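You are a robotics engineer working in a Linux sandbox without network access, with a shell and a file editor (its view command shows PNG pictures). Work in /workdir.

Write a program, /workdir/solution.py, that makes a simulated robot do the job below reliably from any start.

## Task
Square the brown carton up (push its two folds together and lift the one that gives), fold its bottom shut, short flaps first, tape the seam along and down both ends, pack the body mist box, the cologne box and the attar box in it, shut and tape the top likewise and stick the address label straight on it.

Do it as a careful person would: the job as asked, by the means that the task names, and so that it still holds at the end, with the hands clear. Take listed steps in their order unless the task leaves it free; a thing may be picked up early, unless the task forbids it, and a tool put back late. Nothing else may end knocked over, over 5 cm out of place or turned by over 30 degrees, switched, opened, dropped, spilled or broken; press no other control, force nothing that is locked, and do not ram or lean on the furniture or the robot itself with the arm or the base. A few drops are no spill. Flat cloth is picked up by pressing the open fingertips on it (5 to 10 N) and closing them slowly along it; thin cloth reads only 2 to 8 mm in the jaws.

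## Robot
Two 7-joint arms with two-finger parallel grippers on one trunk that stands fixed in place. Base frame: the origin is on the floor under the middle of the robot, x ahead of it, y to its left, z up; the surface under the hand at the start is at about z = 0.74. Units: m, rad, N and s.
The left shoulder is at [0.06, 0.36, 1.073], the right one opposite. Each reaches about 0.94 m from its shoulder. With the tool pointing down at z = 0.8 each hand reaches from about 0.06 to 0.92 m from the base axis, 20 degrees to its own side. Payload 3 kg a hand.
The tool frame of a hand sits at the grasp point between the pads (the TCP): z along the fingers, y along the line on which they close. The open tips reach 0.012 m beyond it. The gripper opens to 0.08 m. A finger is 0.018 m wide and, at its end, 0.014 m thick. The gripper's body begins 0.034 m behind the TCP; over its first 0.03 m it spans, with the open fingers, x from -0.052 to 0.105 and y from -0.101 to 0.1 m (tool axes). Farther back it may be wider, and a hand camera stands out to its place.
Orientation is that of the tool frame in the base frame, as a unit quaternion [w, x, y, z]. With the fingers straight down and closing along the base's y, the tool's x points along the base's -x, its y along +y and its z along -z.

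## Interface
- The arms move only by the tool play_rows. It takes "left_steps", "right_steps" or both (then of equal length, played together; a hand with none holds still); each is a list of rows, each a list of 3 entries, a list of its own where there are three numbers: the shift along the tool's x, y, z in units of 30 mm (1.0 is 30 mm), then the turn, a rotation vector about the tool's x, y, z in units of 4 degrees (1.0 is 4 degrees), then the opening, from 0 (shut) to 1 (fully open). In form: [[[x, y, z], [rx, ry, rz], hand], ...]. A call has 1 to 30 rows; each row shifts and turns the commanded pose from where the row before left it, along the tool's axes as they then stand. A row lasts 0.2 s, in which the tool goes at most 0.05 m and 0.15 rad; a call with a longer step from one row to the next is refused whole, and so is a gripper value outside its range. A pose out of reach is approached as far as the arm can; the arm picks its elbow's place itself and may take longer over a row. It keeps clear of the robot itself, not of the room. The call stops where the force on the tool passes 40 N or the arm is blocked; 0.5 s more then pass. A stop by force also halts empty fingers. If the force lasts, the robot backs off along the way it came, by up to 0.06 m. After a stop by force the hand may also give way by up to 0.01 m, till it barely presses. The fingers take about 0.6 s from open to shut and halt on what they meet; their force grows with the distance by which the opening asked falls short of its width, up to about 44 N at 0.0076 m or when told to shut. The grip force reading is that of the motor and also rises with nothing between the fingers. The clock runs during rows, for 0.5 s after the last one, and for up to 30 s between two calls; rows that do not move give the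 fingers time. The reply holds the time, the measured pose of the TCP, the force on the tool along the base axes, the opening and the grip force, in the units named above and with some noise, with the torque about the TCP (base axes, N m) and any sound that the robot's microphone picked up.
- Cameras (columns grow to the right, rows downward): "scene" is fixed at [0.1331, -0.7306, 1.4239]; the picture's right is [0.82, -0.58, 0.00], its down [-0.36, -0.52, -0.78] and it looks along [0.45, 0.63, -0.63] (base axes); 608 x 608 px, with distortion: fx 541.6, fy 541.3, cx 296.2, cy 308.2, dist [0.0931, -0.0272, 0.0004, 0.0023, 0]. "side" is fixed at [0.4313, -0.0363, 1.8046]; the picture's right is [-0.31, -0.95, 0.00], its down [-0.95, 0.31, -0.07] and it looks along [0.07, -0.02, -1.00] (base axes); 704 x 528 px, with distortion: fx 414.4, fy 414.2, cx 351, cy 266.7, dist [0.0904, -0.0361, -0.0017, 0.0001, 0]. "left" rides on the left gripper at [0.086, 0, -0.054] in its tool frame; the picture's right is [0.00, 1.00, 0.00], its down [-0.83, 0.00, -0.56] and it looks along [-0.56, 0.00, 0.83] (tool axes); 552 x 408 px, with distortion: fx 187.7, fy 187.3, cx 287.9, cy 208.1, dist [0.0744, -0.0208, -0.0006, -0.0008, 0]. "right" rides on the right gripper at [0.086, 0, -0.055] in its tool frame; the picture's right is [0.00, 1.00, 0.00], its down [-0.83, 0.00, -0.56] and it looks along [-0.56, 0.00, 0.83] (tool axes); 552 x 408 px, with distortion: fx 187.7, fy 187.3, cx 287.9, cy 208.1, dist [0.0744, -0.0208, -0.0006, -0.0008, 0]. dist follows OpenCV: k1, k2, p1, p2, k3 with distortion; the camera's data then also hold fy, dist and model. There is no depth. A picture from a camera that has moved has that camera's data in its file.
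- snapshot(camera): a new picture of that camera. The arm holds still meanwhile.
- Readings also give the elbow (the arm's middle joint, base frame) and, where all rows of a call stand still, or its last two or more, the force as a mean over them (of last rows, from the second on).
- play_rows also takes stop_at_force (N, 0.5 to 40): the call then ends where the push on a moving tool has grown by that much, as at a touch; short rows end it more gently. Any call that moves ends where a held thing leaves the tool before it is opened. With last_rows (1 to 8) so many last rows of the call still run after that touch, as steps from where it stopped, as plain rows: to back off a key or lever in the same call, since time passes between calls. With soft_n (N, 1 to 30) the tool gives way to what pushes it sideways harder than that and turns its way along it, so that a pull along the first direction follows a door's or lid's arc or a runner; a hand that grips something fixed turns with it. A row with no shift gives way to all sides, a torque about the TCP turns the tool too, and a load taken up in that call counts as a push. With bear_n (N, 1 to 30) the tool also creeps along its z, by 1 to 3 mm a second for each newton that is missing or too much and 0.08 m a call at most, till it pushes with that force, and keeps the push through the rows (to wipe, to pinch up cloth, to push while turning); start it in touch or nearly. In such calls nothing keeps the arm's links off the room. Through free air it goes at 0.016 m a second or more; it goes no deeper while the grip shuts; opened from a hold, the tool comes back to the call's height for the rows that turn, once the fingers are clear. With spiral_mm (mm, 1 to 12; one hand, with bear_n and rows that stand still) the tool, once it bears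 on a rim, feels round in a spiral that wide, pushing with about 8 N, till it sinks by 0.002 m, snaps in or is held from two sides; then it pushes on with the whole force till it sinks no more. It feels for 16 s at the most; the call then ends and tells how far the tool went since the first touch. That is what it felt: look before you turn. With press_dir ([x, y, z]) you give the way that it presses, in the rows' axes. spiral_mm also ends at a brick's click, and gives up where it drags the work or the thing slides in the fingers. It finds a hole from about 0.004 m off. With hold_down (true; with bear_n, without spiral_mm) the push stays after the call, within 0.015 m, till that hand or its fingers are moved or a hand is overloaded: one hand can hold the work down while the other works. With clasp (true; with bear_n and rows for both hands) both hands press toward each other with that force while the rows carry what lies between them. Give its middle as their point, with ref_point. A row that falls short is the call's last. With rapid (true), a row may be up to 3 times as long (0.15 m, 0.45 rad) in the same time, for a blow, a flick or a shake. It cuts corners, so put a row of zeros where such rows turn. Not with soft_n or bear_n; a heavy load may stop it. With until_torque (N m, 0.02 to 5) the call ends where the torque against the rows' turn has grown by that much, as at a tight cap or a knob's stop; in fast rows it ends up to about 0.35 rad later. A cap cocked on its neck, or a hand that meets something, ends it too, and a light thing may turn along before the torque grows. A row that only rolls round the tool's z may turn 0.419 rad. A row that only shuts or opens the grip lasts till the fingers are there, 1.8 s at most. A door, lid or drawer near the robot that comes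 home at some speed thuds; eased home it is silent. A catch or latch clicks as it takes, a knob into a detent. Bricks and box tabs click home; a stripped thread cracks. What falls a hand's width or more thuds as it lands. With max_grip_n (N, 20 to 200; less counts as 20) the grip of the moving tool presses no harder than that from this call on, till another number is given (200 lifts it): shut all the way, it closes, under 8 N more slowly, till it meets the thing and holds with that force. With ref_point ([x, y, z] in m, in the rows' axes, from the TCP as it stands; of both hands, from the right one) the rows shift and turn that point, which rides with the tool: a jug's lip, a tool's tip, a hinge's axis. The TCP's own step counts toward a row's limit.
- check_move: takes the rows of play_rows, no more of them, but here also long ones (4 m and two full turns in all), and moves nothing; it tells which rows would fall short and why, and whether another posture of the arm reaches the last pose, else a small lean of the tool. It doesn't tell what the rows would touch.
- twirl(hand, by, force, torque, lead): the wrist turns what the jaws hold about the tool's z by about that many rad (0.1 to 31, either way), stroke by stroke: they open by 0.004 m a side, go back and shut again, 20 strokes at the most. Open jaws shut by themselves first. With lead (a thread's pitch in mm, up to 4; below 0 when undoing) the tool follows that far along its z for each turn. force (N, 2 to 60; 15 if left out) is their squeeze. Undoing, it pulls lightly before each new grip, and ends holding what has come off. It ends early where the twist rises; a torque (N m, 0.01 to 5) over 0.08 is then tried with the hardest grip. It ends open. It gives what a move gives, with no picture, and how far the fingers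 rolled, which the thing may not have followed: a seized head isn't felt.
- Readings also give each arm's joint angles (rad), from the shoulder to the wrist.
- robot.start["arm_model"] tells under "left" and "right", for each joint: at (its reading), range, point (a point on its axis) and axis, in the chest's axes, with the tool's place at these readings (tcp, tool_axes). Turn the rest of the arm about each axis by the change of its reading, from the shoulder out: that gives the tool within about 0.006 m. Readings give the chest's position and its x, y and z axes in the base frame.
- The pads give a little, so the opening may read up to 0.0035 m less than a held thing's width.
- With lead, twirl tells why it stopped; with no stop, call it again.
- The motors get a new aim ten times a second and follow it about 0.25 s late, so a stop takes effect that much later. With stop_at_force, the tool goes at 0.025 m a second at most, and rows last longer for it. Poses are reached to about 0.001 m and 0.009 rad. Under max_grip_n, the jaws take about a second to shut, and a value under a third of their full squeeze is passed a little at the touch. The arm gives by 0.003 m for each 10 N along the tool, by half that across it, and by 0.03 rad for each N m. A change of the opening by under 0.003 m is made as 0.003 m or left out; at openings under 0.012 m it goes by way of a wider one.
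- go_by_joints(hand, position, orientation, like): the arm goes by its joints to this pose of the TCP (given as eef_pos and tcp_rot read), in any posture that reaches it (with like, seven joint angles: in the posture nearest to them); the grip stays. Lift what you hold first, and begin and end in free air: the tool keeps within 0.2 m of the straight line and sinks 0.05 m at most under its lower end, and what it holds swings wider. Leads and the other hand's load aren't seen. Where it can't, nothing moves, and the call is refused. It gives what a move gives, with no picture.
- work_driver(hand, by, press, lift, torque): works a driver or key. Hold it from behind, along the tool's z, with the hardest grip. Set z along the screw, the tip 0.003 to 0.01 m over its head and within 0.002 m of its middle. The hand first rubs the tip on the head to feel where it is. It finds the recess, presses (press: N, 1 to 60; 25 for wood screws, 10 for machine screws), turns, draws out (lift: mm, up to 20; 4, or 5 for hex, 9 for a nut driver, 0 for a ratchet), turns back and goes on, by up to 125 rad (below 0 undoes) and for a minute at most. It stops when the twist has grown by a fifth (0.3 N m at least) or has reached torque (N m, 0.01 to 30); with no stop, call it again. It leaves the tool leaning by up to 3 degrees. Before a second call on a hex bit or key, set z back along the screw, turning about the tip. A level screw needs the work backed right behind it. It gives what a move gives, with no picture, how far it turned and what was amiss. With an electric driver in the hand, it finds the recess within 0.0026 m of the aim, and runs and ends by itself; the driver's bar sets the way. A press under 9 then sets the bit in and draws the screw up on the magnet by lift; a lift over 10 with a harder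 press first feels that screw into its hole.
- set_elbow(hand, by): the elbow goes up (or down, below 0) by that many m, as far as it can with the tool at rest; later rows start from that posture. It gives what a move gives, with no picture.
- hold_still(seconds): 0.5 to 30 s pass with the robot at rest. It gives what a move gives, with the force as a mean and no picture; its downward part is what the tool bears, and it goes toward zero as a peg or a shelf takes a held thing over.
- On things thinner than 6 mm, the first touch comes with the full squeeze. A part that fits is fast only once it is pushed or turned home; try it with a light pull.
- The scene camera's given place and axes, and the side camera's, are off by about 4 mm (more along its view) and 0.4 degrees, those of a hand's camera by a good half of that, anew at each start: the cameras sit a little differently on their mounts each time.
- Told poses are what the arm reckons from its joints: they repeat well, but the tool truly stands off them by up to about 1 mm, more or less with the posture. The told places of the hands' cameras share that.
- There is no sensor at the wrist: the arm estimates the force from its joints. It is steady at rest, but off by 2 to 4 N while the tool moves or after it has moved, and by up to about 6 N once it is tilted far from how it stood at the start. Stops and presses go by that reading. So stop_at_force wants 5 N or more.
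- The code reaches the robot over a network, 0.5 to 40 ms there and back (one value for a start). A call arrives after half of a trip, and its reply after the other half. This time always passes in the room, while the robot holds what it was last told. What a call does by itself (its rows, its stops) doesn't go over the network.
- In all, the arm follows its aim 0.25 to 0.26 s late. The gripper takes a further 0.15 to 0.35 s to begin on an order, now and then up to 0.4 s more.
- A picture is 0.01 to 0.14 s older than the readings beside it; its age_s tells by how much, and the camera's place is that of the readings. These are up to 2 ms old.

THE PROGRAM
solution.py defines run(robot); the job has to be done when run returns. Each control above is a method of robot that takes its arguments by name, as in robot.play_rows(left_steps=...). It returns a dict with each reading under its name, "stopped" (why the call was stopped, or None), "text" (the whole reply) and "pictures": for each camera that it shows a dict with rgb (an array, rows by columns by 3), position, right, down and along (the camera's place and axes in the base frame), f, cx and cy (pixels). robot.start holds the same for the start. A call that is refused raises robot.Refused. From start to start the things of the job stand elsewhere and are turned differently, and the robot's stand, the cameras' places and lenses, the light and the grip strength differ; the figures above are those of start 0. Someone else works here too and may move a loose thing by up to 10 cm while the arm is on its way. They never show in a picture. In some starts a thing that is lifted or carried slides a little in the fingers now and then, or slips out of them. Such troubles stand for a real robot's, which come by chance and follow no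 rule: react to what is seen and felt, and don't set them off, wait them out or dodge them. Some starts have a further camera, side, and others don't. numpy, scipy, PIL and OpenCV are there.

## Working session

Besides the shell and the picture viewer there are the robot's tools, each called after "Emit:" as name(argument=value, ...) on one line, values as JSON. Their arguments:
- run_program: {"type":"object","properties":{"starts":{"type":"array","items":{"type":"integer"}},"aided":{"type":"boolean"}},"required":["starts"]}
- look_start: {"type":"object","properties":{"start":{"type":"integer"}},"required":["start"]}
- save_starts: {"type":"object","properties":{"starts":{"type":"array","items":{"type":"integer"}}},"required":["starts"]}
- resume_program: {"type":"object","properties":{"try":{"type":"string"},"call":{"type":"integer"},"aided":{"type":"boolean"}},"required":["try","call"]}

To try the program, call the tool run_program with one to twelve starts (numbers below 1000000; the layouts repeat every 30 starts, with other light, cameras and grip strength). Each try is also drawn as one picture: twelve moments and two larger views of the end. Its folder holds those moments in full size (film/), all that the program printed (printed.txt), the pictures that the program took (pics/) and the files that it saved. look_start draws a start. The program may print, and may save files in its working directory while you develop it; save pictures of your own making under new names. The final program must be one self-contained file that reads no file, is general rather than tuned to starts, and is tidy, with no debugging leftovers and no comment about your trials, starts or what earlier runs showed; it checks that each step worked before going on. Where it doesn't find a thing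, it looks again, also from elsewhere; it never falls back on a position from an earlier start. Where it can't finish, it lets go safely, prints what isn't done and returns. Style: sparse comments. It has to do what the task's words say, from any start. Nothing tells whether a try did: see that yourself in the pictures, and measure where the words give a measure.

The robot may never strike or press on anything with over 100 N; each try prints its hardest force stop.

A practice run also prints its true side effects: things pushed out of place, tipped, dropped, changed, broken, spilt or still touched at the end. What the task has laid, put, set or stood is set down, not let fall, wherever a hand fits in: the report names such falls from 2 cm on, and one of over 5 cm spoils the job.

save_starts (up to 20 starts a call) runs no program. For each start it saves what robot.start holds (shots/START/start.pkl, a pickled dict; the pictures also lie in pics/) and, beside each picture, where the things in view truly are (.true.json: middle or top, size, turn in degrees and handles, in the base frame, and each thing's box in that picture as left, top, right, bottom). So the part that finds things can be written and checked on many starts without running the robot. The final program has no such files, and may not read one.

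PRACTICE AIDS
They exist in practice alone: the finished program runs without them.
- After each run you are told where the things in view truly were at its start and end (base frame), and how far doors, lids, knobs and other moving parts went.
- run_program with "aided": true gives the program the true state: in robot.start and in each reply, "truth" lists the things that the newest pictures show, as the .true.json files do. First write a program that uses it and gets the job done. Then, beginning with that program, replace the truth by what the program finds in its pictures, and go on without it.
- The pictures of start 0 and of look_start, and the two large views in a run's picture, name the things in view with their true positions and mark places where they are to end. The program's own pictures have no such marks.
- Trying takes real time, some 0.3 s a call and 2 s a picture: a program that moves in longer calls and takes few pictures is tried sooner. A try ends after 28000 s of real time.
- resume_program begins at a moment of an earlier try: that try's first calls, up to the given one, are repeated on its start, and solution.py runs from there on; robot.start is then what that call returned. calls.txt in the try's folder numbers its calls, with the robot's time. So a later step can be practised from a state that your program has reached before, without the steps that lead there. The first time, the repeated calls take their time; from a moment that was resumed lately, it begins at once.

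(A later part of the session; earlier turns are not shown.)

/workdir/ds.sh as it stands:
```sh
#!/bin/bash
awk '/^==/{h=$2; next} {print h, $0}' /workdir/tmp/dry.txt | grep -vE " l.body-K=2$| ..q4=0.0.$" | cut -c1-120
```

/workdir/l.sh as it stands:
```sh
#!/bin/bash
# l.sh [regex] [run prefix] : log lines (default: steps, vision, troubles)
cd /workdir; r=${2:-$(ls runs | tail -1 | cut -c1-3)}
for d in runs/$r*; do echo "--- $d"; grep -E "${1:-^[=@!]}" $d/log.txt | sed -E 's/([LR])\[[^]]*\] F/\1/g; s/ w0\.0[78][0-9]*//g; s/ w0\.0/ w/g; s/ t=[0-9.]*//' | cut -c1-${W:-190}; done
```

Emit:
run_program(starts=[1,5,7,9], aided=true)

```text
start 1: the program ran to its end; ended at 980 s after 518 calls; force stops 0; side effects: body mist box was let fall 2 cm into its place; cologne box was let fall 2 cm into its place; picture: runs/052_start1/film.png
truly, at the start (base frame, m): brown carton middle [0.414, -0.254, 0.742], turned -35.0 degrees; body mist box middle [0.376, -0.015, 0.758], turned 167.0 degrees; brown carton inside top [0.388, -0.29, 0.813], turned -35.0 degrees; cologne box middle [0.503, -0.007, 0.758], turned 86.0 degrees; attar box middle [0.362, 0.161, 0.758], turned 63.0 degrees; address label middle [0.623, 0.015, 0.815], turned -113.0 degrees; brown carton back wall middle [0.529, -0.333, 0.751], turned to 178.0 degrees (shut 90.0, open 0.0); brown carton back bottom flap middle [0.479, -0.404, 0.751], turned to 0.0 degrees (shut 90.0, open 0.0); brown carton back top flap middle [0.578, -0.262, 0.751], turned to 0.0 degrees (shut 90.0, open 0.0); red tape gun middle [0.593, -0.63, 0.769], turned -15.0 degrees; brown carton left top flap middle [0.436, -0.169, 0.748], turned to 0.0 degrees (shut 90.0, open 0.0); label feeder middle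 [0.662, -0.003, 0.777], turned -113.0 degrees; brown carton front bottom flap middle [0.364, -0.325, 0.742], turned to 0.0 degrees (shut 90.0, open 0.0); brown carton left wall middle [0.389, -0.237, 0.748], turned to 2.0 degrees (shut 90.0, open 0.0); brown carton left bottom flap middle [0.342, -0.304, 0.748], turned to 0.0 degrees (shut 90.0, open 0.0); brown carton front top flap middle [0.463, -0.183, 0.742], turned to 0.0 degrees (shut 90.0, open 0.0)
truly, at the end (base frame, m): brown carton middle [0.463, 0.035, 0.792], turned -160.0 degrees; body mist box middle [0.381, 0.092, 0.765], turned 19.0 degrees; brown carton inside top [0.438, 0.102, 0.748], turned -160.0 degrees; cologne box middle [0.488, 0.124, 0.765], turned -154.0 degrees; attar box middle [0.431, 0.11, 0.761], turned 19.0 degrees; address label middle [0.449, 0.073, 0.845], turned -68.0 degrees; brown carton back top flap middle [0.425, 0.136, 0.843], turned to 90.3 degrees (shut 90.0, open 0.0); brown carton left top flap middle [0.5, 0.125, 0.839], turned to 90.0 degrees (shut 90.0, open 0.0); brown carton back wall middle [0.413, 0.169, 0.792], turned to 90.0 degrees (shut 90.0, open 0.0); brown carton left wall middle [0.533, 0.138, 0.792], turned to 90.0 degrees (shut 90.0, open 0.0); brown carton front top flap middle [0.45, 0.068, 0.843], turned to 90.3 degrees (shut 90.0, open 0.0); brown carton right top flap middle [0.376, 0.079, 0.839], turned to 90.0 degrees (shut 90.0, open 0.0); brown carton left bottom flap middle [0.5, 0.125, 0.745], turned to 89.7 degrees (shut 90.0, open 0.0); brown carton back bottom flap middle [0.425, 0.136, 0.742], turned to 90.0 degrees (shut 90.0, open 0.0); brown carton right wall middle [0.342, 0.067, 0.792], turned to 90.0 degrees (shut 90.0, open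 0.0); brown carton front bottom flap middle [0.45, 0.068, 0.742], turned to 90.0 degrees (shut 90.0, open 0.0)
truly, parts that move: brown carton back wall turns from 90 (shut) to 0 (open) degrees: 178 at the start, 45 to 178 on the way, 90 at the end; brown carton back bottom flap turns from 90 (shut) to 0 (open) degrees: 0 at the start, 0 to 90.3 on the way, 90 at the end; brown carton back top flap turns from 90 (shut) to 0 (open) degrees: 0 at the start, -79.7 to 90.4 on the way, 90.3 at the end; brown carton left top flap turns from 90 (shut) to 0 (open) degrees: 0 at the start, -96.7 to 140.2 on the way, 90 at the end; brown carton front bottom flap turns from 90 (shut) to 0 (open) degrees: 0 at the start, 0 to 90.3 on the way, 90 at the end; brown carton left wall turns from 90 (shut) to 0 (open) degrees: 2 at the start, 2 to 135 on the way, 90 at the end; brown carton left bottom flap turns from 90 (shut) to 0 (open) degrees: 0 at the start, 0 to 153.8 on the way, 89.7 at the end; brown carton front top flap turns from 90 (shut) to 0 (open) degrees: 0 at the start, -77.9 to 90.3 on the way, 90.3 at the end

start 5: the program ran to its end; ended at 909 s after 483 calls; force stops 0; side effects: body mist box was let fall 2 cm into its place; cologne box was let fall 2 cm into its place; picture: runs/052_start5/film.png
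truly, at the start (base frame, m): brown carton middle [0.41, -0.047, 0.742], turned -93.0 degrees; body mist box middle [0.335, 0.321, 0.758], turned 100.0 degrees; brown carton inside top [0.366, -0.045, 0.813], turned -93.0 degrees; cologne box middle [0.381, 0.169, 0.758], turned 66.0 degrees; attar box middle [0.605, 0.269, 0.758], turned -42.0 degrees; address label middle [0.557, 0.061, 0.815], turned -76.0 degrees; brown carton back top flap middle [0.49, -0.191, 0.751], turned to 0.0 degrees (shut 90.0, open 0.0); carton leaflet middle [0.802, -0.116, 0.873], turned -89.0 degrees; brown carton front top flap middle [0.496, -0.051, 0.742], turned to 0.0 degrees (shut 90.0, open 0.0); brown carton right top flap middle [0.484, -0.22, 0.744], turned to -0.0 degrees (shut 90.0, open 0.0); brown carton left top flap middle [0.494, -0.021, 0.748], turned to 0.0 degrees (shut 90.0, open 0.0); label feeder middle [0.599, 0.072, 0.777], turned -76.0 degrees; brown carton back wall middle [0.404, -0.186, 0.751], turned to 178.0 degrees (shut 90.0, open 0.0); brown carton right wall middle [0.402, -0.217, 0.744], turned to 2.0 degrees (shut 90.0, open 0.0); brown carton left wall middle [0.412, -0.017, 0.748], turned to 2.0 degrees (shut 90.0, open 0.0); brown carton back bottom flap middle [0.317, -0.182, 0.751], turned to 0.0 degrees (shut 90.0, open 0.0)
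truly, at the end (base frame, m): brown carton middle [0.433, 0.151, 0.792], turned -176.0 degrees; body mist box middle [0.372, 0.226, 0.765], turned -177.0 degrees; brown carton inside top [0.428, 0.223, 0.748], turned -176.0 degrees; cologne box middle [0.482, 0.23, 0.765], turned 10.0 degrees; attar box middle [0.428, 0.234, 0.761], turned 8.0 degrees; address label middle [0.557, 0.061, 0.815], turned -76.0 degrees; brown carton front top flap middle [0.431, 0.18, 0.865], turned to 52.9 degrees (shut 90.0, open 0.0); brown carton left top flap middle [0.494, 0.228, 0.841], turned to 87.0 degrees (shut 90.0, open 0.0); brown carton right top flap middle [0.362, 0.218, 0.841], turned to 87.0 degrees (shut 90.0, open 0.0); brown carton back top flap middle [0.424, 0.266, 0.865], turned to 53.0 degrees (shut 90.0, open 0.0); label feeder middle [0.599, 0.072, 0.777], turned -76.0 degrees; red tape gun middle [0.621, -0.087, 0.796], turned -113.0 degrees; brown carton left wall middle [0.529, 0.23, 0.792], turned to 90.0 degrees (shut 90.0, open 0.0); brown carton right wall middle [0.326, 0.215, 0.792], turned to 90.0 degrees (shut 90.0, open 0.0); brown carton front bottom flap middle [0.43, 0.187, 0.742], turned to 90.0 degrees (shut 90.0, open 0.0); brown carton left bottom flap middle [0.494, 0.228, 0.745], turned to 89.7 degrees (shut 90.0, open 0.0)
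truly, parts that move: brown carton back top flap turns from 90 (shut) to 0 (open) degrees: 0 at the start, -79.4 to 90.3 on the way, 53 at the end; brown carton front top flap turns from 90 (shut) to 0 (open) degrees: 0 at the start, -78 to 90.3 on the way, 52.9 at the end; brown carton right top flap turns from 90 (shut) to 0 (open) degrees: -0 at the start, -98.9 to 140.7 on the way, 87 at the end; brown carton left top flap turns from 90 (shut) to 0 (open) degrees: 0 at the start, -96.6 to 140.7 on the way, 87 at the end; brown carton back wall turns from 90 (shut) to 0 (open) degrees: 178 at the start, 45 to 178 on the way, 90 at the end; brown carton right wall turns from 90 (shut) to 0 (open) degrees: 2 at the start, 2 to 135 on the way, 90 at the end; brown carton left wall turns from 90 (shut) to 0 (open) degrees: 2 at the start, 2 to 135 on the way, 90 at the end; brown carton back bottom flap turns from 90 (shut) to 0 (open) degrees: 0 at the start, -1.5 to 90.3 on the way, 90 at the end
Stopped at 10 shutting and taping the top Failed('not found: tape gun')

start 7: the program ran to its end; ended at 530 s after 293 calls; force stops 0; side effects: wk carton back bottom is still touched; wk carton front bottom is still touched; picture: runs/052_start7/film.png
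truly, at the start (base frame, m): brown carton middle [0.372, -0.231, 0.742], turned -66.0 degrees; body mist box middle [0.273, -0.051, 0.758], turned -86.0 degrees; brown carton inside top [0.331, -0.25, 0.813], turned -66.0 degrees; cologne box middle [0.4, 0.021, 0.758], turned -27.0 degrees; attar box middle [0.437, 0.181, 0.758], turned -83.0 degrees; address label middle [0.6, -0.041, 0.815], turned -88.0 degrees; label feeder middle [0.643, -0.039, 0.777], turned -88.0 degrees; brown carton back top flap middle [0.507, -0.324, 0.751], turned to 0.0 degrees (shut 90.0, open 0.0); brown carton back wall middle [0.429, -0.359, 0.751], turned to 178.0 degrees (shut 90.0, open 0.0); brown carton right bottom flap middle [0.366, -0.42, 0.744], turned to -0.0 degrees (shut 90.0, open 0.0); brown carton back bottom flap middle [0.35, -0.394, 0.751], turned to 0.0 degrees (shut 90.0, open 0.0); brown carton left top flap middle [0.435, -0.17, 0.748], turned to 0.0 degrees (shut 90.0, open 0.0); red tape gun middle [0.546, -0.638, 0.769], turned 15.0 degrees; brown carton front top flap middle [0.45, -0.196, 0.742], turned to 0.0 degrees (shut 90.0, open 0.0); brown carton left wall middle [0.359, -0.204, 0.748], turned to 2.0 degrees (shut 90.0, open 0.0); brown carton front bottom flap middle [0.293, -0.267, 0.742], turned to 0.0 degrees (shut 90.0, open 0.0)
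truly, at the end (base frame, m): brown carton middle [0.416, 0.118, 0.861], turned -165.0 degrees; body mist box middle [0.82, 0.311, 0.758], turned -180.0 degrees; brown carton inside top [0.434, 0.048, 0.906], turned -165.0 degrees; cologne box middle [0.7, 0.307, 0.758], turned -180.0 degrees; attar box middle [0.791, 0.189, 0.758], turned -90.0 degrees; address label middle [0.6, -0.041, 0.815], turned -88.0 degrees; brown carton right bottom flap middle [0.373, 0.034, 0.908], turned to 90.0 degrees (shut 90.0, open 0.0); brown carton front bottom flap middle [0.425, 0.083, 0.912], turned to 90.3 degrees (shut 90.0, open 0.0); brown carton back bottom flap middle [0.45, 0.015, 0.912], turned to 90.3 degrees (shut 90.0, open 0.0); brown carton right wall middle [0.339, 0.023, 0.861], turned to 92.5 degrees (shut 90.0, open 0.0); brown carton left bottom flap middle [0.502, 0.065, 0.908], turned to 90.0 degrees (shut 90.0, open 0.0); brown carton back wall middle [0.459, -0.019, 0.861], turned to 87.5 degrees (shut 90.0, open 0.0); brown carton left wall middle [0.536, 0.076, 0.861], turned to 92.5 degrees (shut 90.0, open 0.0); brown carton right top flap middle [0.339, 0.023, 0.779], turned to -0.0 degrees (shut 90.0, open 0.0); brown carton back top flap middle [0.459, -0.018, 0.775], turned to 1.7 degrees (shut 90.0, open 0.0); brown carton front top flap middle [0.416, 0.117, 0.775], turned to 0.7 degrees (shut 90.0, open 0.0)
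truly, parts that move: brown carton back top flap turns from 90 (shut) to 0 (open) degrees: 0 at the start, 0 to 8.5 on the way, 1.7 at the end; brown carton back wall turns from 90 (shut) to 0 (open) degrees: 178 at the start, 45 to 178 on the way, 87.5 at the end; brown carton right bottom flap turns from 90 (shut) to 0 (open) degrees: -0 at the start, -0 to 155.6 on the way, 90 at the end; brown carton back bottom flap turns from 90 (shut) to 0 (open) degrees: 0 at the start, -0.2 to 90.3 on the way, 90.3 at the end; brown carton left top flap turns from 90 (shut) to 0 (open) degrees: 0 at the start, 0 to 0.5 on the way, 0.4 at the end; brown carton front top flap turns from 90 (shut) to 0 (open) degrees: 0 at the start, -0.5 to 4.6 on the way, 0.7 at the end; brown carton left wall turns from 90 (shut) to 0 (open) degrees: 2 at the start, 2 to 135 on the way, 92.5 at the end; brown carton front bottom flap turns from 90 (shut) to 0 (open) degrees: 0 at the start, 0 to 90.3 on the way, 90.3 at the end
Stopped at 3 shutting and taping the bottom Failed('not found: tape gun')

start 9: the program ran to its end; ended at 554 s after 315 calls; force stops 0; side effects: wk carton back bottom is still touched; wk carton front bottom is still touched; wk gun is still touched; picture: runs/052_start9/film.png
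truly, at the start (base frame, m): body mist box middle [0.529, 0.014, 0.758], turned 166.0 degrees; brown carton inside top [0.592, -0.165, 0.813], turned -148.0 degrees; cologne box middle [0.734, 0.094, 0.758], turned -5.0 degrees; attar box middle [0.529, 0.216, 0.758], turned 161.0 degrees; address label middle [0.788, -0.076, 0.815], turned -78.0 degrees; brown carton back wall middle [0.498, -0.278, 0.751], turned to 178.0 degrees (shut 90.0, open 0.0); brown carton back bottom flap middle [0.452, -0.205, 0.751], turned to 0.0 degrees (shut 90.0, open 0.0); brown carton right wall middle [0.473, -0.294, 0.744], turned to 2.0 degrees (shut 90.0, open 0.0); brown carton right bottom flap middle [0.429, -0.225, 0.744], turned to -0.0 degrees (shut 90.0, open 0.0); brown carton back top flap middle [0.545, -0.351, 0.751], turned to 0.0 degrees (shut 90.0, open 0.0); brown carton front bottom flap middle [0.57, -0.13, 0.742], turned to 0.0 degrees (shut 90.0, open 0.0); brown carton left wall middle [0.642, -0.187, 0.748], turned to 2.0 degrees (shut 90.0, open 0.0); brown carton left bottom flap middle [0.598, -0.117, 0.748], turned to 0.0 degrees (shut 90.0, open 0.0); brown carton right top flap middle [0.517, -0.364, 0.744], turned to -0.0 degrees (shut 90.0, open 0.0); brown carton front top flap middle [0.663, -0.276, 0.742], turned to 0.0 degrees (shut 90.0, open 0.0); brown carton left top flap middle [0.686, -0.256, 0.748], turned to 0.0 degrees (shut 90.0, open 0.0)
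truly, at the end (base frame, m): brown carton middle [0.5, -0.052, 0.861], turned -162.0 degrees; body mist box middle [0.819, 0.312, 0.758], turned -180.0 degrees; brown carton inside top [0.522, -0.12, 0.906], turned -162.0 degrees; cologne box middle [0.459, 0.31, 0.758], turned -45.0 degrees; attar box middle [0.789, 0.161, 0.758], turned -179.0 degrees; address label middle [0.788, -0.076, 0.815], turned -78.0 degrees; brown carton right bottom flap middle [0.462, -0.139, 0.908], turned to 90.0 degrees (shut 90.0, open 0.0); brown carton front bottom flap middle [0.511, -0.086, 0.912], turned to 90.3 degrees (shut 90.0, open 0.0); brown carton back bottom flap middle [0.539, -0.153, 0.912], turned to 90.3 degrees (shut 90.0, open 0.0); red tape gun middle [0.587, -0.382, 1.154], turned 75.0 degrees; brown carton right wall middle [0.428, -0.151, 0.861], turned to 92.5 degrees (shut 90.0, open 0.0); brown carton left bottom flap middle [0.589, -0.1, 0.908], turned to 90.0 degrees (shut 90.0, open 0.0); brown carton back wall middle [0.55, -0.187, 0.861], turned to 87.5 degrees (shut 90.0, open 0.0); brown carton left wall middle [0.622, -0.088, 0.861], turned to 92.5 degrees (shut 90.0, open 0.0); brown carton right top flap middle [0.428, -0.151, 0.779], turned to -0.1 degrees (shut 90.0, open 0.0); brown carton front top flap middle [0.5, -0.052, 0.775], turned to -0.3 degrees (shut 90.0, open 0.0)
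truly, parts that move: brown carton back wall turns from 90 (shut) to 0 (open) degrees: 178 at the start, 45 to 178 on the way, 87.5 at the end; brown carton back bottom flap turns from 90 (shut) to 0 (open) degrees: 0 at the start, -1.2 to 90.3 on the way, 90.3 at the end; brown carton right wall turns from 90 (shut) to 0 (open) degrees: 2 at the start, 2 to 135 on the way, 92.5 at the end; brown carton right bottom flap turns from 90 (shut) to 0 (open) degrees: -0 at the start, -0 to 154.3 on the way, 90 at the end; brown carton back top flap turns from 90 (shut) to 0 (open) degrees: 0 at the start, 0 to 8 on the way, 2.9 at the end; brown carton front bottom flap turns from 90 (shut) to 0 (open) degrees: 0 at the start, -1.1 to 90.4 on the way, 90.3 at the end; brown carton left wall turns from 90 (shut) to 0 (open) degrees: 2 at the start, 2 to 135 on the way, 92.5 at the end; brown carton left bottom flap turns from 90 (shut) to 0 (open) degrees: 0 at the start, 0 to 150.3 on the way, 90 at the end
Stopped at 3 shutting and taping the bottom Failed('a pose was out of reach')
```

```bash
cd /workdir && cp -r src bak/src_052; W=230 ./l.sh '^!|== 1 ' 052; ./ds.sh
```

```text
--- runs/052_start1
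== 1 squaring the carton up call 8 real 95 b(0.422,0.040,-144) e(0.422,0.040,-144) p(0.497,0.100,-144) t(0.438,0.100,-160) t(0.485,0.130,-84)
--- runs/052_start5
== 1 squaring the carton up call 8 real 91 b(0.417,-0.020,-144) e(0.387,0.070,-128) p(0.476,0.190,-152) t(0.430,0.220,-176) t(0.417,0.040,-76)
!#23 carry.put L[-2,1,0] w488 stopped in row 2 (left hand): the held thing left the tool; the commanded pose is now the measured one | body m=[335,327,758]y100t0
!FAILED stopped in row 2 (left hand): the held thing left the tool; the comman park put carry reach rise
!#48 carry.put L[0,2,0] w492 stopped in row 2 (left hand): the held thing left the tool; the commanded pose is now the measured one | body m=[337,331,758]y98t0
!FAILED stopped in row 2 (left hand): the held thing left the tool; the comman park put carry reach rise
!#93 put.park L[-1,2,1] w511 stopped in row 5 (left hand): the force on the tool changed by as much as was asked; the commanded pose now lies on the row's line, as far a | cologn=[699,465,758]y1t0
!#308 go_by_joints REFUSED it found no way there; nothing moved
!#457 tape.shut R[4,3,2] w heard: thud stopped in row 6 (right hand): the held thing left the tool; the commanded pose is now the measured one 
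!FAILED stopped in row 6 (right hand): the held thing left the tool; the comma shut tape reach travel
!FAILED not found: tape gun park find_lost survey
!STOP 10 KeyError(Failed('not found: tape gun'))
--- runs/052_start7
== 1 squaring the carton up call 8 real 88 b(0.446,0.040,-152) e(0.447,0.040,-144) p(0.476,0.070,-152) t(0.467,0.100,-168) t(0.435,0.070,-84)
!#29 put.park L[-1,-1,-2] w51 stopped in row 5 (left hand): the force on the tool changed by as much as was asked; the commanded pose now lies on the row's line, as far a | body m=[820,311,758]y-180t0
!#168 tape.shut R[0,0,-7] w221 right hand out of reach, approached as far as the arm can: row 9 (row 9: the arm is stretched; short by 0.018 m and 0.0 rad) | gun=[563,-701,1116]y15t70
!FAILED a pose was out of reach shut tape reach rise
!#171 put_down.let_go R[0,-2,-8] w221 right hand out of reach, approached as far as the arm can: row 1 (row 1: the arm is stretched; short by 0.018 m and 0.0 rad) | gun=[562,-700,1123]y15t70
!#173 put_down.let_go R[0,-1,-7] w221 right hand out of reach, approached as far as the arm can: row 1 (row 1: the arm is stretched; short by 0.012 m and 0.0 rad) | gun=[561,-698,1132]y15t70
!#175 put_down.let_go R[-2,-1,-9] w221 right hand out of reach, approached as far as the arm can: row 1 (row 1: the arm is stretched; short by 0.009 m and 0.0 rad) | gun=[560,-697,1140]y15t70
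!#176 back_off.let_go L[4,0,8] w451 R[-2,0,-8] w221 right hand out of reach, approached as far as the arm can: row 1 (row 1: the arm is stretched; short by 0.004 m and 0.0 rad) 
!#182 measure_carton.settle L[2,0,0] R[-2,-1,0] heard: thud | carton=[420,111,861]y-160t90
!FAILED not found: tape gun shut tape take hover survey
!FAILED not found: tape gun shut tape take hover survey
!FAILED not found: tape gun shut tape take hover survey
!STOP 3 KeyError(Failed('not found: tape gun'))
--- runs/052_start9
== 1 squaring the carton up call 8 real 90 b(0.518,-0.110,-160) e(0.522,-0.110,-144) p(0.521,0.070,-152) t(0.550,0.070,176) t(0.525,0.070,-84)
!#62 put.park L[-1,0,1] w507 stopped in row 5 (left hand): the force on the tool changed by as much as was asked; the commanded pose now lies on the row's line, as far a | attar =[789,161,758]y-179t0
!#163 take.tape R[-1,-1,-6] w22 right hand out of reach, approached as far as the arm can: row 9 (row 9: the arm is stretched; short by 0.005 m and 0.052 rad) | gun=[668,-647,804]y28t43
!FAILED a pose was out of reach shut tape take
!#166 put_down.let_go R[-3,-1,-6] w22 right hand out of reach, approached as far as the arm can: row 6 (row 6: the arm is stretched; short by 0.036 m and 0.0 rad) | gun=[665,-647,982]y28t43
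!#168 put_down.let_go R[-2,-1,-7] w22 right hand out of reach, approached as far as the arm can: row 1 (row 1: the arm is stretched; short by 0.02 m and 0.0 rad) | gun=[665,-646,993]y28t43
!#170 put_down.let_go R[-3,-2,-5] w22 right hand out of reach, approached as far as the arm can: row 1 (row 1: the arm is stretched; short by 0.01 m and 0.0 rad) | gun=[662,-645,1011]y28t43
!#171 back_off.let_go L[1,0,10] w458 R[-2,-1,-6] w22 right hand out of reach, approached as far as the arm can: row 1 (row 1: the arm is stretched; short by 0.003 m and 0.0 rad) | carton=[500,-53,861]y-161t90
!#172 back_off.let_go R[-3,-2,-5] w22 right hand out of reach, approached as far as the arm can: row 1 (row 1: the arm is stretched; short by 0.013 m and 0.0 rad) | gun=[661,-645,1023]y28t43
!#173 back_off.let_go L[2,0,3] w452 R[-2,-1,-5] w22 right hand out of reach, approached as far as the arm can: row 2 (row 2: the arm is stretched; short by 0.006 m and 0.0 rad) | fb=86 carton=[498,-52,861]y-161t90 gun=[660,-645,10
!#174 back_off.let_go R[-3,-2,-6] w22 right hand out of reach, approached as far as the arm can: row 1 (row 1: the arm is stretched; short by 0.01 m and 0.0 rad) | bb=86 gun=[659,-644,1034]y28t43
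!#175 back_off.let_go L[1,0,3] w452 R[-4,-2,-6] w22 right hand out of reach, approached as far as the arm can: row 1 (row 1: the arm is stretched; short by 0.004 m and 0.0 rad) | bb=83 fb=83 gun=[657,-646,1035]y28t43
!#176 back_off.let_go R[-4,-2,-7] w22 right hand out of reach, approached as far as the arm can: row 1 (row 1: the arm is stretched; short by 0.006 m and 0.0 rad) | gun=[657,-645,1043]y28t43
!#177 measure_carton.settle L[0,0,0] w452 R[-5,-2,-8] w22 right hand out of reach, approached as far as the arm can: row 4 (row 4: the arm is stretched; short by 0.006 m and 0.0 rad) | bb=53 fb=53 gun=[655,-644,1056]y28t43
!FAILED a pose was out of reach shut settle measure_carton reach rise
!#180 put_down.let_go R[-4,-1,-5] w22 right hand out of reach, approached as far as the arm can: row 1 (row 1: the arm is stretched; short by 0.019 m and 0.0 rad) | gun=[653,-644,1064]y28t43
!#182 put_down.let_go R[-3,-2,-8] w22 right hand out of reach, approached as far as the arm can: row 1 (row 1: the arm is stretched; short by 0.02 m and 0.0 rad) | gun=[652,-643,1068]y28t43
!#184 put_down.let_go R[-3,-3,-6] w22 right hand out of reach, approached as far as the arm can: row 1 (row 1: the arm is stretched; short by 0.021 m and 0.0 rad) | gun=[651,-642,1071]y28t43
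!#185 back_off.let_go L[0,0,0] w452 R[-2,-3,-6] w22 right hand out of reach, approached as far as the arm can: row 1 (row 1: the arm is stretched; short by 0.004 m and 0.0 rad) 
!#189 measure_carton.settle L[-1,2,0] R[-2,0,-2] heard: thud | gun=[507,-405,769]y45t0
!#270 carry.put R[-3,-3,-5] w22 right hand out of reach, approached as far as the arm can: row 12 (row 12: the arm is stretched; short by 0.043 m and 0.105 rad) | gun=[668,-550,1113]y21t74
!FAILED a pose was out of reach shut tape put carry reach travel
!#273 put_down.let_go R[-4,-1,-6] w22 right hand out of reach, approached as far as the arm can: row 1 (row 1: the arm is stretched; short by 0.007 m and 0.0 rad) | gun=[666,-550,1124]y21t74
!#275 put_down.let_go R[-4,-2,-5] w22 right hand out of reach, approached as far as the arm can: row 2 (row 2: the arm is stretched; short by 0.015 m and 0.0 rad) | gun=[665,-549,1139]y21t74
!#278 carry.put R[-4,-3,-7] w22 right hand out of reach, approached as far as the arm can: row 1 (row 1: the arm is stretched; short by 0.041 m and 0.035 rad) 
!#279 back_off.let_go L[0,0,0] R[-4,-4,-4] w22 right hand out of reach, approached as far as the arm can: row 1 (row 1: the arm is stretched; short by 0.003 m and 0.0 rad) 
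!#285 measure_carton.settle L[-1,2,2] R[-2,-1,-1] heard: thud, thud | gun=[524,-364,769]y74t0
!#314 tape.shut R[-1,-1,-3] w22 right hand out of reach, approached as far as the arm can: row 10 (row 10: the arm is stretched; short by 0.01 m and 0.0 rad) | gun=[587,-382,1154]y75t70
!FAILED a pose was out of reach shut tape reach rise
!STOP 3 KeyError(Failed('a pose was out of reach'))
1   11.take_label:552<stick_label r.JUMP=-34
2   1.lay_out:330<squeeze ARMS=2
2   1.lay_out:331<squeeze ARMS=-1
2   1.lay_out:333<squeeze ARMS=-0
4   3.take:265<tape r.REACH
4   3.tape:462<shut r.REACH
4   3.carry:287<put r.REACH
4   3.put:294<tape r.REACH
4   10.take:265<tape r.REACH
4   10.tape:462<shut r.REACH r.JUMP=-406
4   10.carry:287<put r.REACH
4   10.put:294<tape r.REACH
4   11.lay_label:571<stick_label r.JUMP=-63
5   3.fold_long:441<shut ARMS=3
6   3.tape:462<shut r.REACH
7   1.withdraw:377<erect l.JUMP=-26
7   3.tape:462<shut r.REACH
9   3.take:265<tape r.REACH
9   3.tape:462<shut r.REACH
9   3.carry:287<put r.REACH
9   3.put:294<tape r.REACH
9   10.take:265<tape r.REACH
9   10.tape:462<shut r.REACH r.JUMP=-295
9   10.carry:287<put r.REACH
9   10.put:294<tape r.REACH
12   1.squeeze:345<erect r.cam-tape=8
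12   1.withdraw:377<erect l.JUMP=-39
15   1.carry:287<put l.JUMP=-26
15   1.lay_out:330<squeeze ARMS=4
15   1.lay_out:331<squeeze ARMS=2
15   1.lay_out:333<squeeze ARMS=-1
15   1.hover:236<look_at_flat ARMS=6
17   1.lay_out:331<squeeze l.cam-feeder=8
17   1.lay_out:333<squeeze l.body-feeder=0 r.q6=0.03 l.cam-feeder=6
17   1.hover:236<look_at_flat r.REACH r.wrist~neck=-15 l.neck~wrist=-15
17   1.squeeze:341<erect r.REACH r.q6=0.00
19   1.withdraw:377<erect l.JUMP=-32 l.wrist-own=-0
19   3.fold_long:441<shut ARMS=7
21   3.take:265<tape r.REACH
21   3.tape:462<shut r.REACH
21   3.carry:287<put r.REACH
21   3.put:294<tape r.REACH
21   10.take:265<tape r.REACH
21   10.tape:462<shut r.REACH
21   10.carry:287<put r.REACH
21   10.put:294<tape r.REACH
26   1.hover:236<look_at_flat l.REACH
26   1.hover:236<take l.REACH
26   1.squeeze:341<erect l.REACH
26   3.fold_long:438<shut r.REACH
26   3.fold_long:439<shut r.REACH
26   3.fold_long:440<shut r.REACH
26   3.fold_long:443<shut r.REACH
26   3.fold_long:445<shut r.REACH
26   3.shut:418 r.REACH
26   3.take:265<tape r.REACH
26   3.tape:462<shut r.REACH
26   3.hop<roll_tape:477 r.REACH
26   3._rpress<<genexpr> r.REACH
26   3._rpress<roll r.REACH
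26   3.hop<roll_tape:480 r.REACH
26   3.tape:470<shut r.REACH
26   3.carry:287<put r.REACH
26   3.put:294<tape r.REACH
26   5.splay:523 ARMS=-10 l.neck~wrist=5 r.wrist~neck=5
26   5.splay:524 ARMS=-7
26   5.splay:522 ARMS=-2
26   6.is_packed<pack:542 l.REACH
26   7.hover:236<take l.REACH
26   7.is_packed<pack:542 l.REACH
26   8.hover:236<take l.REACH
26   8.is_packed<pack:542 l.REACH
26   9.measure_carton<fold_short:385 l.REACH r.REACH
26   9.push_short:401<fold_short l.REACH
26   9.raise_long:408<fold_short r.REACH
26   9.raise_long:409<fold_short ARMS=-9 l.neck~wrist=8 r.wrist~neck=8
26   10.take:265<tape r.REACH
26   10.carry:287<put r.REACH
26   10.put:294<tape r.REACH
26   10.is_taped<_taped l.fore~neck=-62 r.neck~fore=-62 ARMS=-56
26   10.shut:427 l.fore~neck=-62 r.neck~fore=-62 ARMS=-56
26   11.hover:236<take_label r.REACH
26   11.take_label:552<stick_label r.REACH
26   11.take_label:553<stick_label r.REACH
26   11.take_label:554<stick_label r.REACH
26   11.take_label:555<stick_label r.REACH
26   11.lay_label:571<stick_label r.q2=0.03
26   11.lay_label:575<stick_label r.q2=0.03
26   11.lay_label:576<stick_label r.q2=0.00
26   11.lay_label:579<stick_label r.q2=0.01
26   11.lay_label:580<stick_label r.q2=0.02
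26   11.lay_label:587<stick_label r.JUMP=-176
27   1.erect:369 l.q2=0.00
27   1.withdraw:377<erect l.REACH l.q2=0.00
27   1.withdraw:378<erect l.REACH l.JUMP=-349 l.q2=0.00
27   4.turn_over:509 l.cam-feeder=8
27   11.lay_label:571<stick_label r.JUMP=-72
28   3.take:265<tape r.REACH
28   3.tape:462<shut r.REACH
28   3.carry:287<put r.REACH
28   10.take:265<tape r.REACH
28   10.tape:462<shut r.REACH
28   10.carry:287<put r.REACH
28   10.put:294<tape r.REACH
```

```bash
cd /workdir
grep -H -B1 'held thing left' runs/0[3-5]*/log.txt | grep -v FAILED | grep -E '[-:]!?#' | sed -E 's/runs.(.*).log.txt./\1 /; s/ F\[[^]]*\]//; s/: the held.*measured one//; s/stopped in//' | grep row | cut -c1-150; grep -A12 '#457 ' runs/052_start5/log.txt | grep -o 'gun=.*' | head -2; grep -E 'gun=' runs/052_start5/log.txt | tail -1 | grep -o 'gun=.*'; ls runs/052_start5/*.png | tail -22 | tr '\n' ' ' | sed 's/runs.052_start5.//g'
```

```text
043_start22 !#46 put.make_room t=103.3 L[0.7902,0.2822,0.89] w0.03 heard: thud  row 23 (left hand) | attar =[799,286,758]y89t0
043_start24 !#261 pack t=540.4 L[0.6995,0.3495,0.8816] w0.0414  row 3 (left hand) | cologn=[700,317,758]y-3t0
043_start4 !#44 put.make_room t=102.2 L[0.5944,0.1504,0.8903] w0.0446  row 3 (left hand) | attar =[598,148,758]y-88t0
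044_start20 !#38 carry.put t=76.8 L[0.5587,0.0243,0.8397] w0.0417  row 2 (left hand) | cologn=[558,24,758]y-88t0
044_start22 !#57 carry.put t=109.6 L[0.7346,0.2568,0.8394] w0.0109  row 21 (left hand) | attar =[697,243,758]y124t0
044_start24 !#196 carry.put t=392.5 L[0.8204,0.313,0.7924] w0.011  row 1 (left hand) 
048_start0 !#168 touch.tape t=340.4 R[0.4774,-0.399,1.148] w0.0 heard: thud  row 3 (right hand) | fb=87
048_start0 !#340 carry.pack t=651.7 L[0.7311,0.3786,0.891] w0.039  row 4 (left hand) | cologn=[729,357,758]y173t0
048_start0 !#394 carry.pack t=728.2 L[0.456,0.3677,1.0156] w0.0434 heard: thud  row 8 (left hand) | attar =[429,342,758]y136t0
048_start5 !#41 carry.put t=91.3 L[0.5328,0.3067,0.84] w0.0462  row 8 (left hand) | cologn=[497,278,758]y106t0
052_start5 !#23 carry.put t=58.0 L[0.3657,0.3261,0.8409] w0.0488  row 2 (left hand) | body m=[335,327,758]y100t0
052_start5 !#48 carry.put t=98.0 L[0.3674,0.3311,0.8395] w0.0492  row 2 (left hand) | body m=[337,331,758]y98t0
052_start5 !#457 tape.shut t=867.3 R[0.5324,-0.2763,1.0798] w0.0 heard: thud  row 6 (right hand) 
gun=[621,-87,796]y-113t24
gun=[621,-87,796]y-113t24
d077_after9_scene.png d078_measure_carton.settle_left.png d079_measure_carton.settle_right.png d080_measure_carton.settle_left.png d081_measure_carton.settle_right.png d082_measure_carton.shut_right.png d083_measure_carton.shut_right.png d084_hover.take_right.png d085_still_there.g_right.png d086_fail_scene.png d087_measure_carton.settle_left.png d088_measure_carton.settle_right.png d089_survey.find_lost_left.png d090_survey.find_lost_right.png d091_survey.find_lost_left.png d092_survey.find_lost_right.png d093_survey.find_lost_left.png d094_survey.find_lost_right.png d095_survey.find_lost_left.png d096_survey.find_lost_right.png d097_fail_scene.png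 film.png 
```

```bash
cd /workdir && python3 -c "
import cv2,glob,numpy as np
a=[cv2.imread(f'runs/052_start5/{n}.png') for n in ('d097_fail_scene','d090_survey.find_lost_right')]
cv2.imwrite('tmp/a.png',np.hstack([a[0][100:508],a[1]]))"; grep -E '^!?#(16[5-9]|1[7-9][0-9]) ' runs/048_start0/log.txt | grep -o 'gun=\S*' | head -4; grep -E '@see tape' runs/048_start0/log.txt | head -4; sed -n '/^class Scene/,/def still_there/p' src/h_scene.py; cat src/g_looks.py
```

```text
gun=[470,-477,783]y13t0
gun=[469,-477,1147]y13t0
gun=[562,-461,769]y-20t0
@see tape gun s0.69 0.67 (0.468,-0.476,14) err -1,1,0.9
@see tape gun s0.92 0.94 (0.469,-0.477,13) err -0,-0,0.2
@see tape gun s0.84 0.92 (0.560,-0.462,-21) err -2,-1,-0.9
@see tape gun s0.89 0.94 (0.562,-0.460,-20) err -0,1,-0.1
class Scene:
    """Where the things are, as the hand cameras last saw them."""

    def __init__(self, arms):
        self.arms = arms
        self.places, self.mounts = {}, {}
        self.near, self.left, self.top = XS[0], YS[-1], None
        self.carton, self.skew, self.flaps = None, 0.0, np.zeros(4)

    def shoot(self, *hands):
        pictures = []
        for hand in hands:
            data = self.arms.robot.snapshot(camera=hand)["pictures"][hand]
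            picture = Picture(data, self.arms.measured(hand), self.arms.width(hand))
            if len(self.mounts.setdefault(hand, [])) < 3 and self.arms.width(hand) > 0.0795:
                self.mounts[hand] += mount_errors(picture)
            pictures.append(picture.correct(np.median(self.mounts[hand] or [0 * X], 0)))
        return pictures

    def see_table(self, pictures):
        bare = ndimage.binary_opening(plan_view(pictures, "table", 0) > 0.4, iterations=2)
        parts, count = ndimage.label(bare)
        if not count:
            raise Failed("the table was not found")
        bare = parts == np.bincount(parts[bare]).argmax()
        self.near = np.percentile(XS[bare.argmax(0)[bare.any(0)]], 30)
        self.left = np.percentile(YS[::-1][bare[:, ::-1].argmax(1)[bare.any(1)]], 60)
        self.top = cv2.fillConvexPoly(np.uint8(bare), cv2.convexHull(cv2.findNonZero(np.uint8(bare))), 1) > 0

    def see(self, name, pictures, within=9.0):
        """Searches for a thing within that distance of where it was, and measures it. True if it is there."""
        patches, yaws, colour, faces = LOOKS[name]
        allowed = (XS[:, None] > self.near) & (YS < self.left) & (self.top | (name in ("label", "leaflet")))
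        if name in self.places:
            allowed &= near_to(self.places[name], within)
        if name in BOXES and "tape gun" in self.places:
            allowed &= ~near_to(self.places["tape gun"] @ shift(-0.04), 0.12)
        guess, score = spot(pictures, patches, yaws, allowed)
        if score < (0.25 if name in BOXES else 0.6):
            return False

        def measure(shape, turns):
            return max((fit([(p, colour, lying(shape)) for p in pictures], guess + Z * by, (0.01, 0.01, 10)) for by in turns),
                       key=lambda result: result[1])

        (x, y, yaw), quality = measure(faces, (0, -45, 45, 90) if name in BOXES else (0,))
        place = flat_pose(x, y, TABLE, yaw)
        if name in BOXES and quality < 0.7:
            (x, y, yaw), on_side = measure(cuboid(BOX[[0, 2, 1]] * (1, 1, 0), 0, 2 * BOX[1]), (0, -45, 45, 90))
            if on_side > max(0.6, quality + 0.2):
                place, quality = flat_pose(x, y, TABLE + 2 * (BOX[1] - BOX[2]), yaw), on_side
        if quality < 0.35:
            return False
        self.places[name] = place
        if name == "label":
            self.places["feeder"] = place
        return True

    def still_there(self, name, hand):


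# ---------------------------------------------------------------- how the things look

def patch(x0, x1, y0, y1):
    return grid(np.arange(x0 + 0.001, x1, 0.003), np.arange(y0 + 0.001, y1, 0.003))


def frame_patch(half, width):
    points = patch(-half[0] - width, half[0] + width, -half[1] - width, half[1] + width)
    return points[(np.abs(points) > half[:2]).any(1)]


def ring_patch(centre, inner, outer):
    points = patch(-outer, outer, -outer, outer)
    radius = np.linalg.norm(points, axis=1)
    return points[(inner <= radius) & (radius < outer)] + centre[:2]


def plain_patches(colour, half, *heights):
    return [(colour, sign / len(heights), height, points) for height in heights
            for sign, points in ((1, patch(-half[0], half[0], -half[1], half[1])), (-1, frame_patch(half, 0.015)))]


def sleeve(foot, top):
    return np.stack([foot, np.roll(foot, -1, 0), np.roll(top, -1, 0), top], 1)


def cuboid(half, low, high):
    return np.vstack([sleeve(rectangle(half, low), rectangle(half, high)), [rectangle(half, high)]])


def disc(centre, radius):
    rim = vec(*((cos(a), sin(a), 0) for a in range(0, 360, 18))) * radius + centre
    return np.stack([rim[:9], rim[1:10], rim[18:9:-1], rim[:10:-1]], 1)


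def lying(faces):
    return lambda x, y, yaw: apply(flat_pose(x, y, TABLE, yaw), faces)


def standing(rim):
    """The walls and the four upper flaps of the carton, whose end walls may be skewed."""
    def shape(x, y, yaw, skew, *flaps):
        faces = list(sleeve(rectangle(OUTER, TABLE - rim), rectangle(OUTER, CARD / 2)))
        for out, angle in zip(SIDES, flaps):
            along = np.cross(Z, out) * (INNER - 0.003)
            faces.append([on_flap(out, angle, r, CARD / 2) + along * s for r, s in ((0, -1), (0, 1), (FLAP, 1), (FLAP, -1))])
        return apply(flat_pose(x, y, rim, yaw), np.array(faces) @ vec(X, (-sin(skew), cos(skew), 0), Z))
    return shape


PADS = np.vstack([cuboid(vec(0.0078, 0.0052, 0), -0.0051, 0.011) + (-0.0005, y, 0) for y in (-0.045, 0.045)])
BOXES = {"body mist box": "crimson", "cologne box": "yellow", "attar box": "navy"}
# For each thing: the patches and yaws to search for, and the colour and faces of its outline.
LOOKS = {
    "flat carton": (plain_patches("card", FLAT, 0.006), range(-180, 0, 5), "card",
                    cuboid(FLAT, 0, 0.009) + X * 0.002),
    "tape gun": ([("red", 0.4, 0.035, patch(-0.153, -0.025, -0.028, -0.007)), ("red", 0.3, HUB[2], ring_patch(HUB, 0, 0.036)),
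                  ("card", 0.3, HUB[2], ring_patch(HUB, 0.039, 0.055))], range(-180, 180, 6), "red",
                 np.vstack([cuboid(vec(0.0646, 0.0106, 0), 0.0173, 0.0434) + (-0.088, -0.0178, 0), disc(HUB, 0.0367)])),
    "label": ([("white", 0.5, FEEDER, patch(-0.038, 0.038, -0.04, 0.04)),
               ("dark", 0.5, FEEDER, np.vstack([patch(-0.06, 0.06, 0.043, 0.1), patch(-0.06, -0.042, -0.01, 0.043),
                                               patch(0.042, 0.06, -0.01, 0.043)]))],
              range(-270, 90, 6), "white", rectangle(LABEL, FEEDER)[None]),
    "leaflet": ([("white", 0.4, 0.008, patch(-0.21, 0.21, -0.093, -0.086)), ("table", 0.3, 0, patch(-0.21, 0.21, -0.11, -0.1)),
                 ("white", 0.3, 0.06, patch(-0.21, 0.21, -0.06, -0.045))], range(-130, -50, 3), "white",
                vec(((-0.21, -0.0965, 0), (0.21, -0.0965, 0), (0.21, 0.0965, 0.265), (-0.21, 0.0965, 0.265)))),
    **{name: (plain_patches(colour, BOX, 0, 0.036), range(-90, 90, 9), colour, cuboid(BOX, 0, 0.036))
       for name, colour in BOXES.items()}}
# The room that each thing takes: blocks, given by their middle and half size.
BULK = {"flat carton": [(shift(z=0.005), FLAT + 0.005)],
        "tape gun": [(shift(-0.088, -0.0175, 0.022), (0.066, 0.012, 0.022)), (shift(0.036, 0.003, 0.029), (0.052, 0.06, 0.029)),
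                     (shift(0.115, -0.03, 0.029), (0.04, 0.033, 0.029))],
        "feeder": [(shift(0, 0.043, FEEDER / 2), (0.06, 0.059, FEEDER / 2)), (shift(z=FEEDER), LABEL + 0.002)],
        "leaflet": [(shift(0, 0.016, 0.121) @ turn(X, -36), (0.21, 0.02, 0.17))],
        **{name: [(shift(z=BOX[2]), BOX)] for name in BOXES}}
ARM_BASES = [(shift(0.06, y, 0.9), (0.07, 0.07, 0.25)) for y in (-0.36, 0.36)]
```

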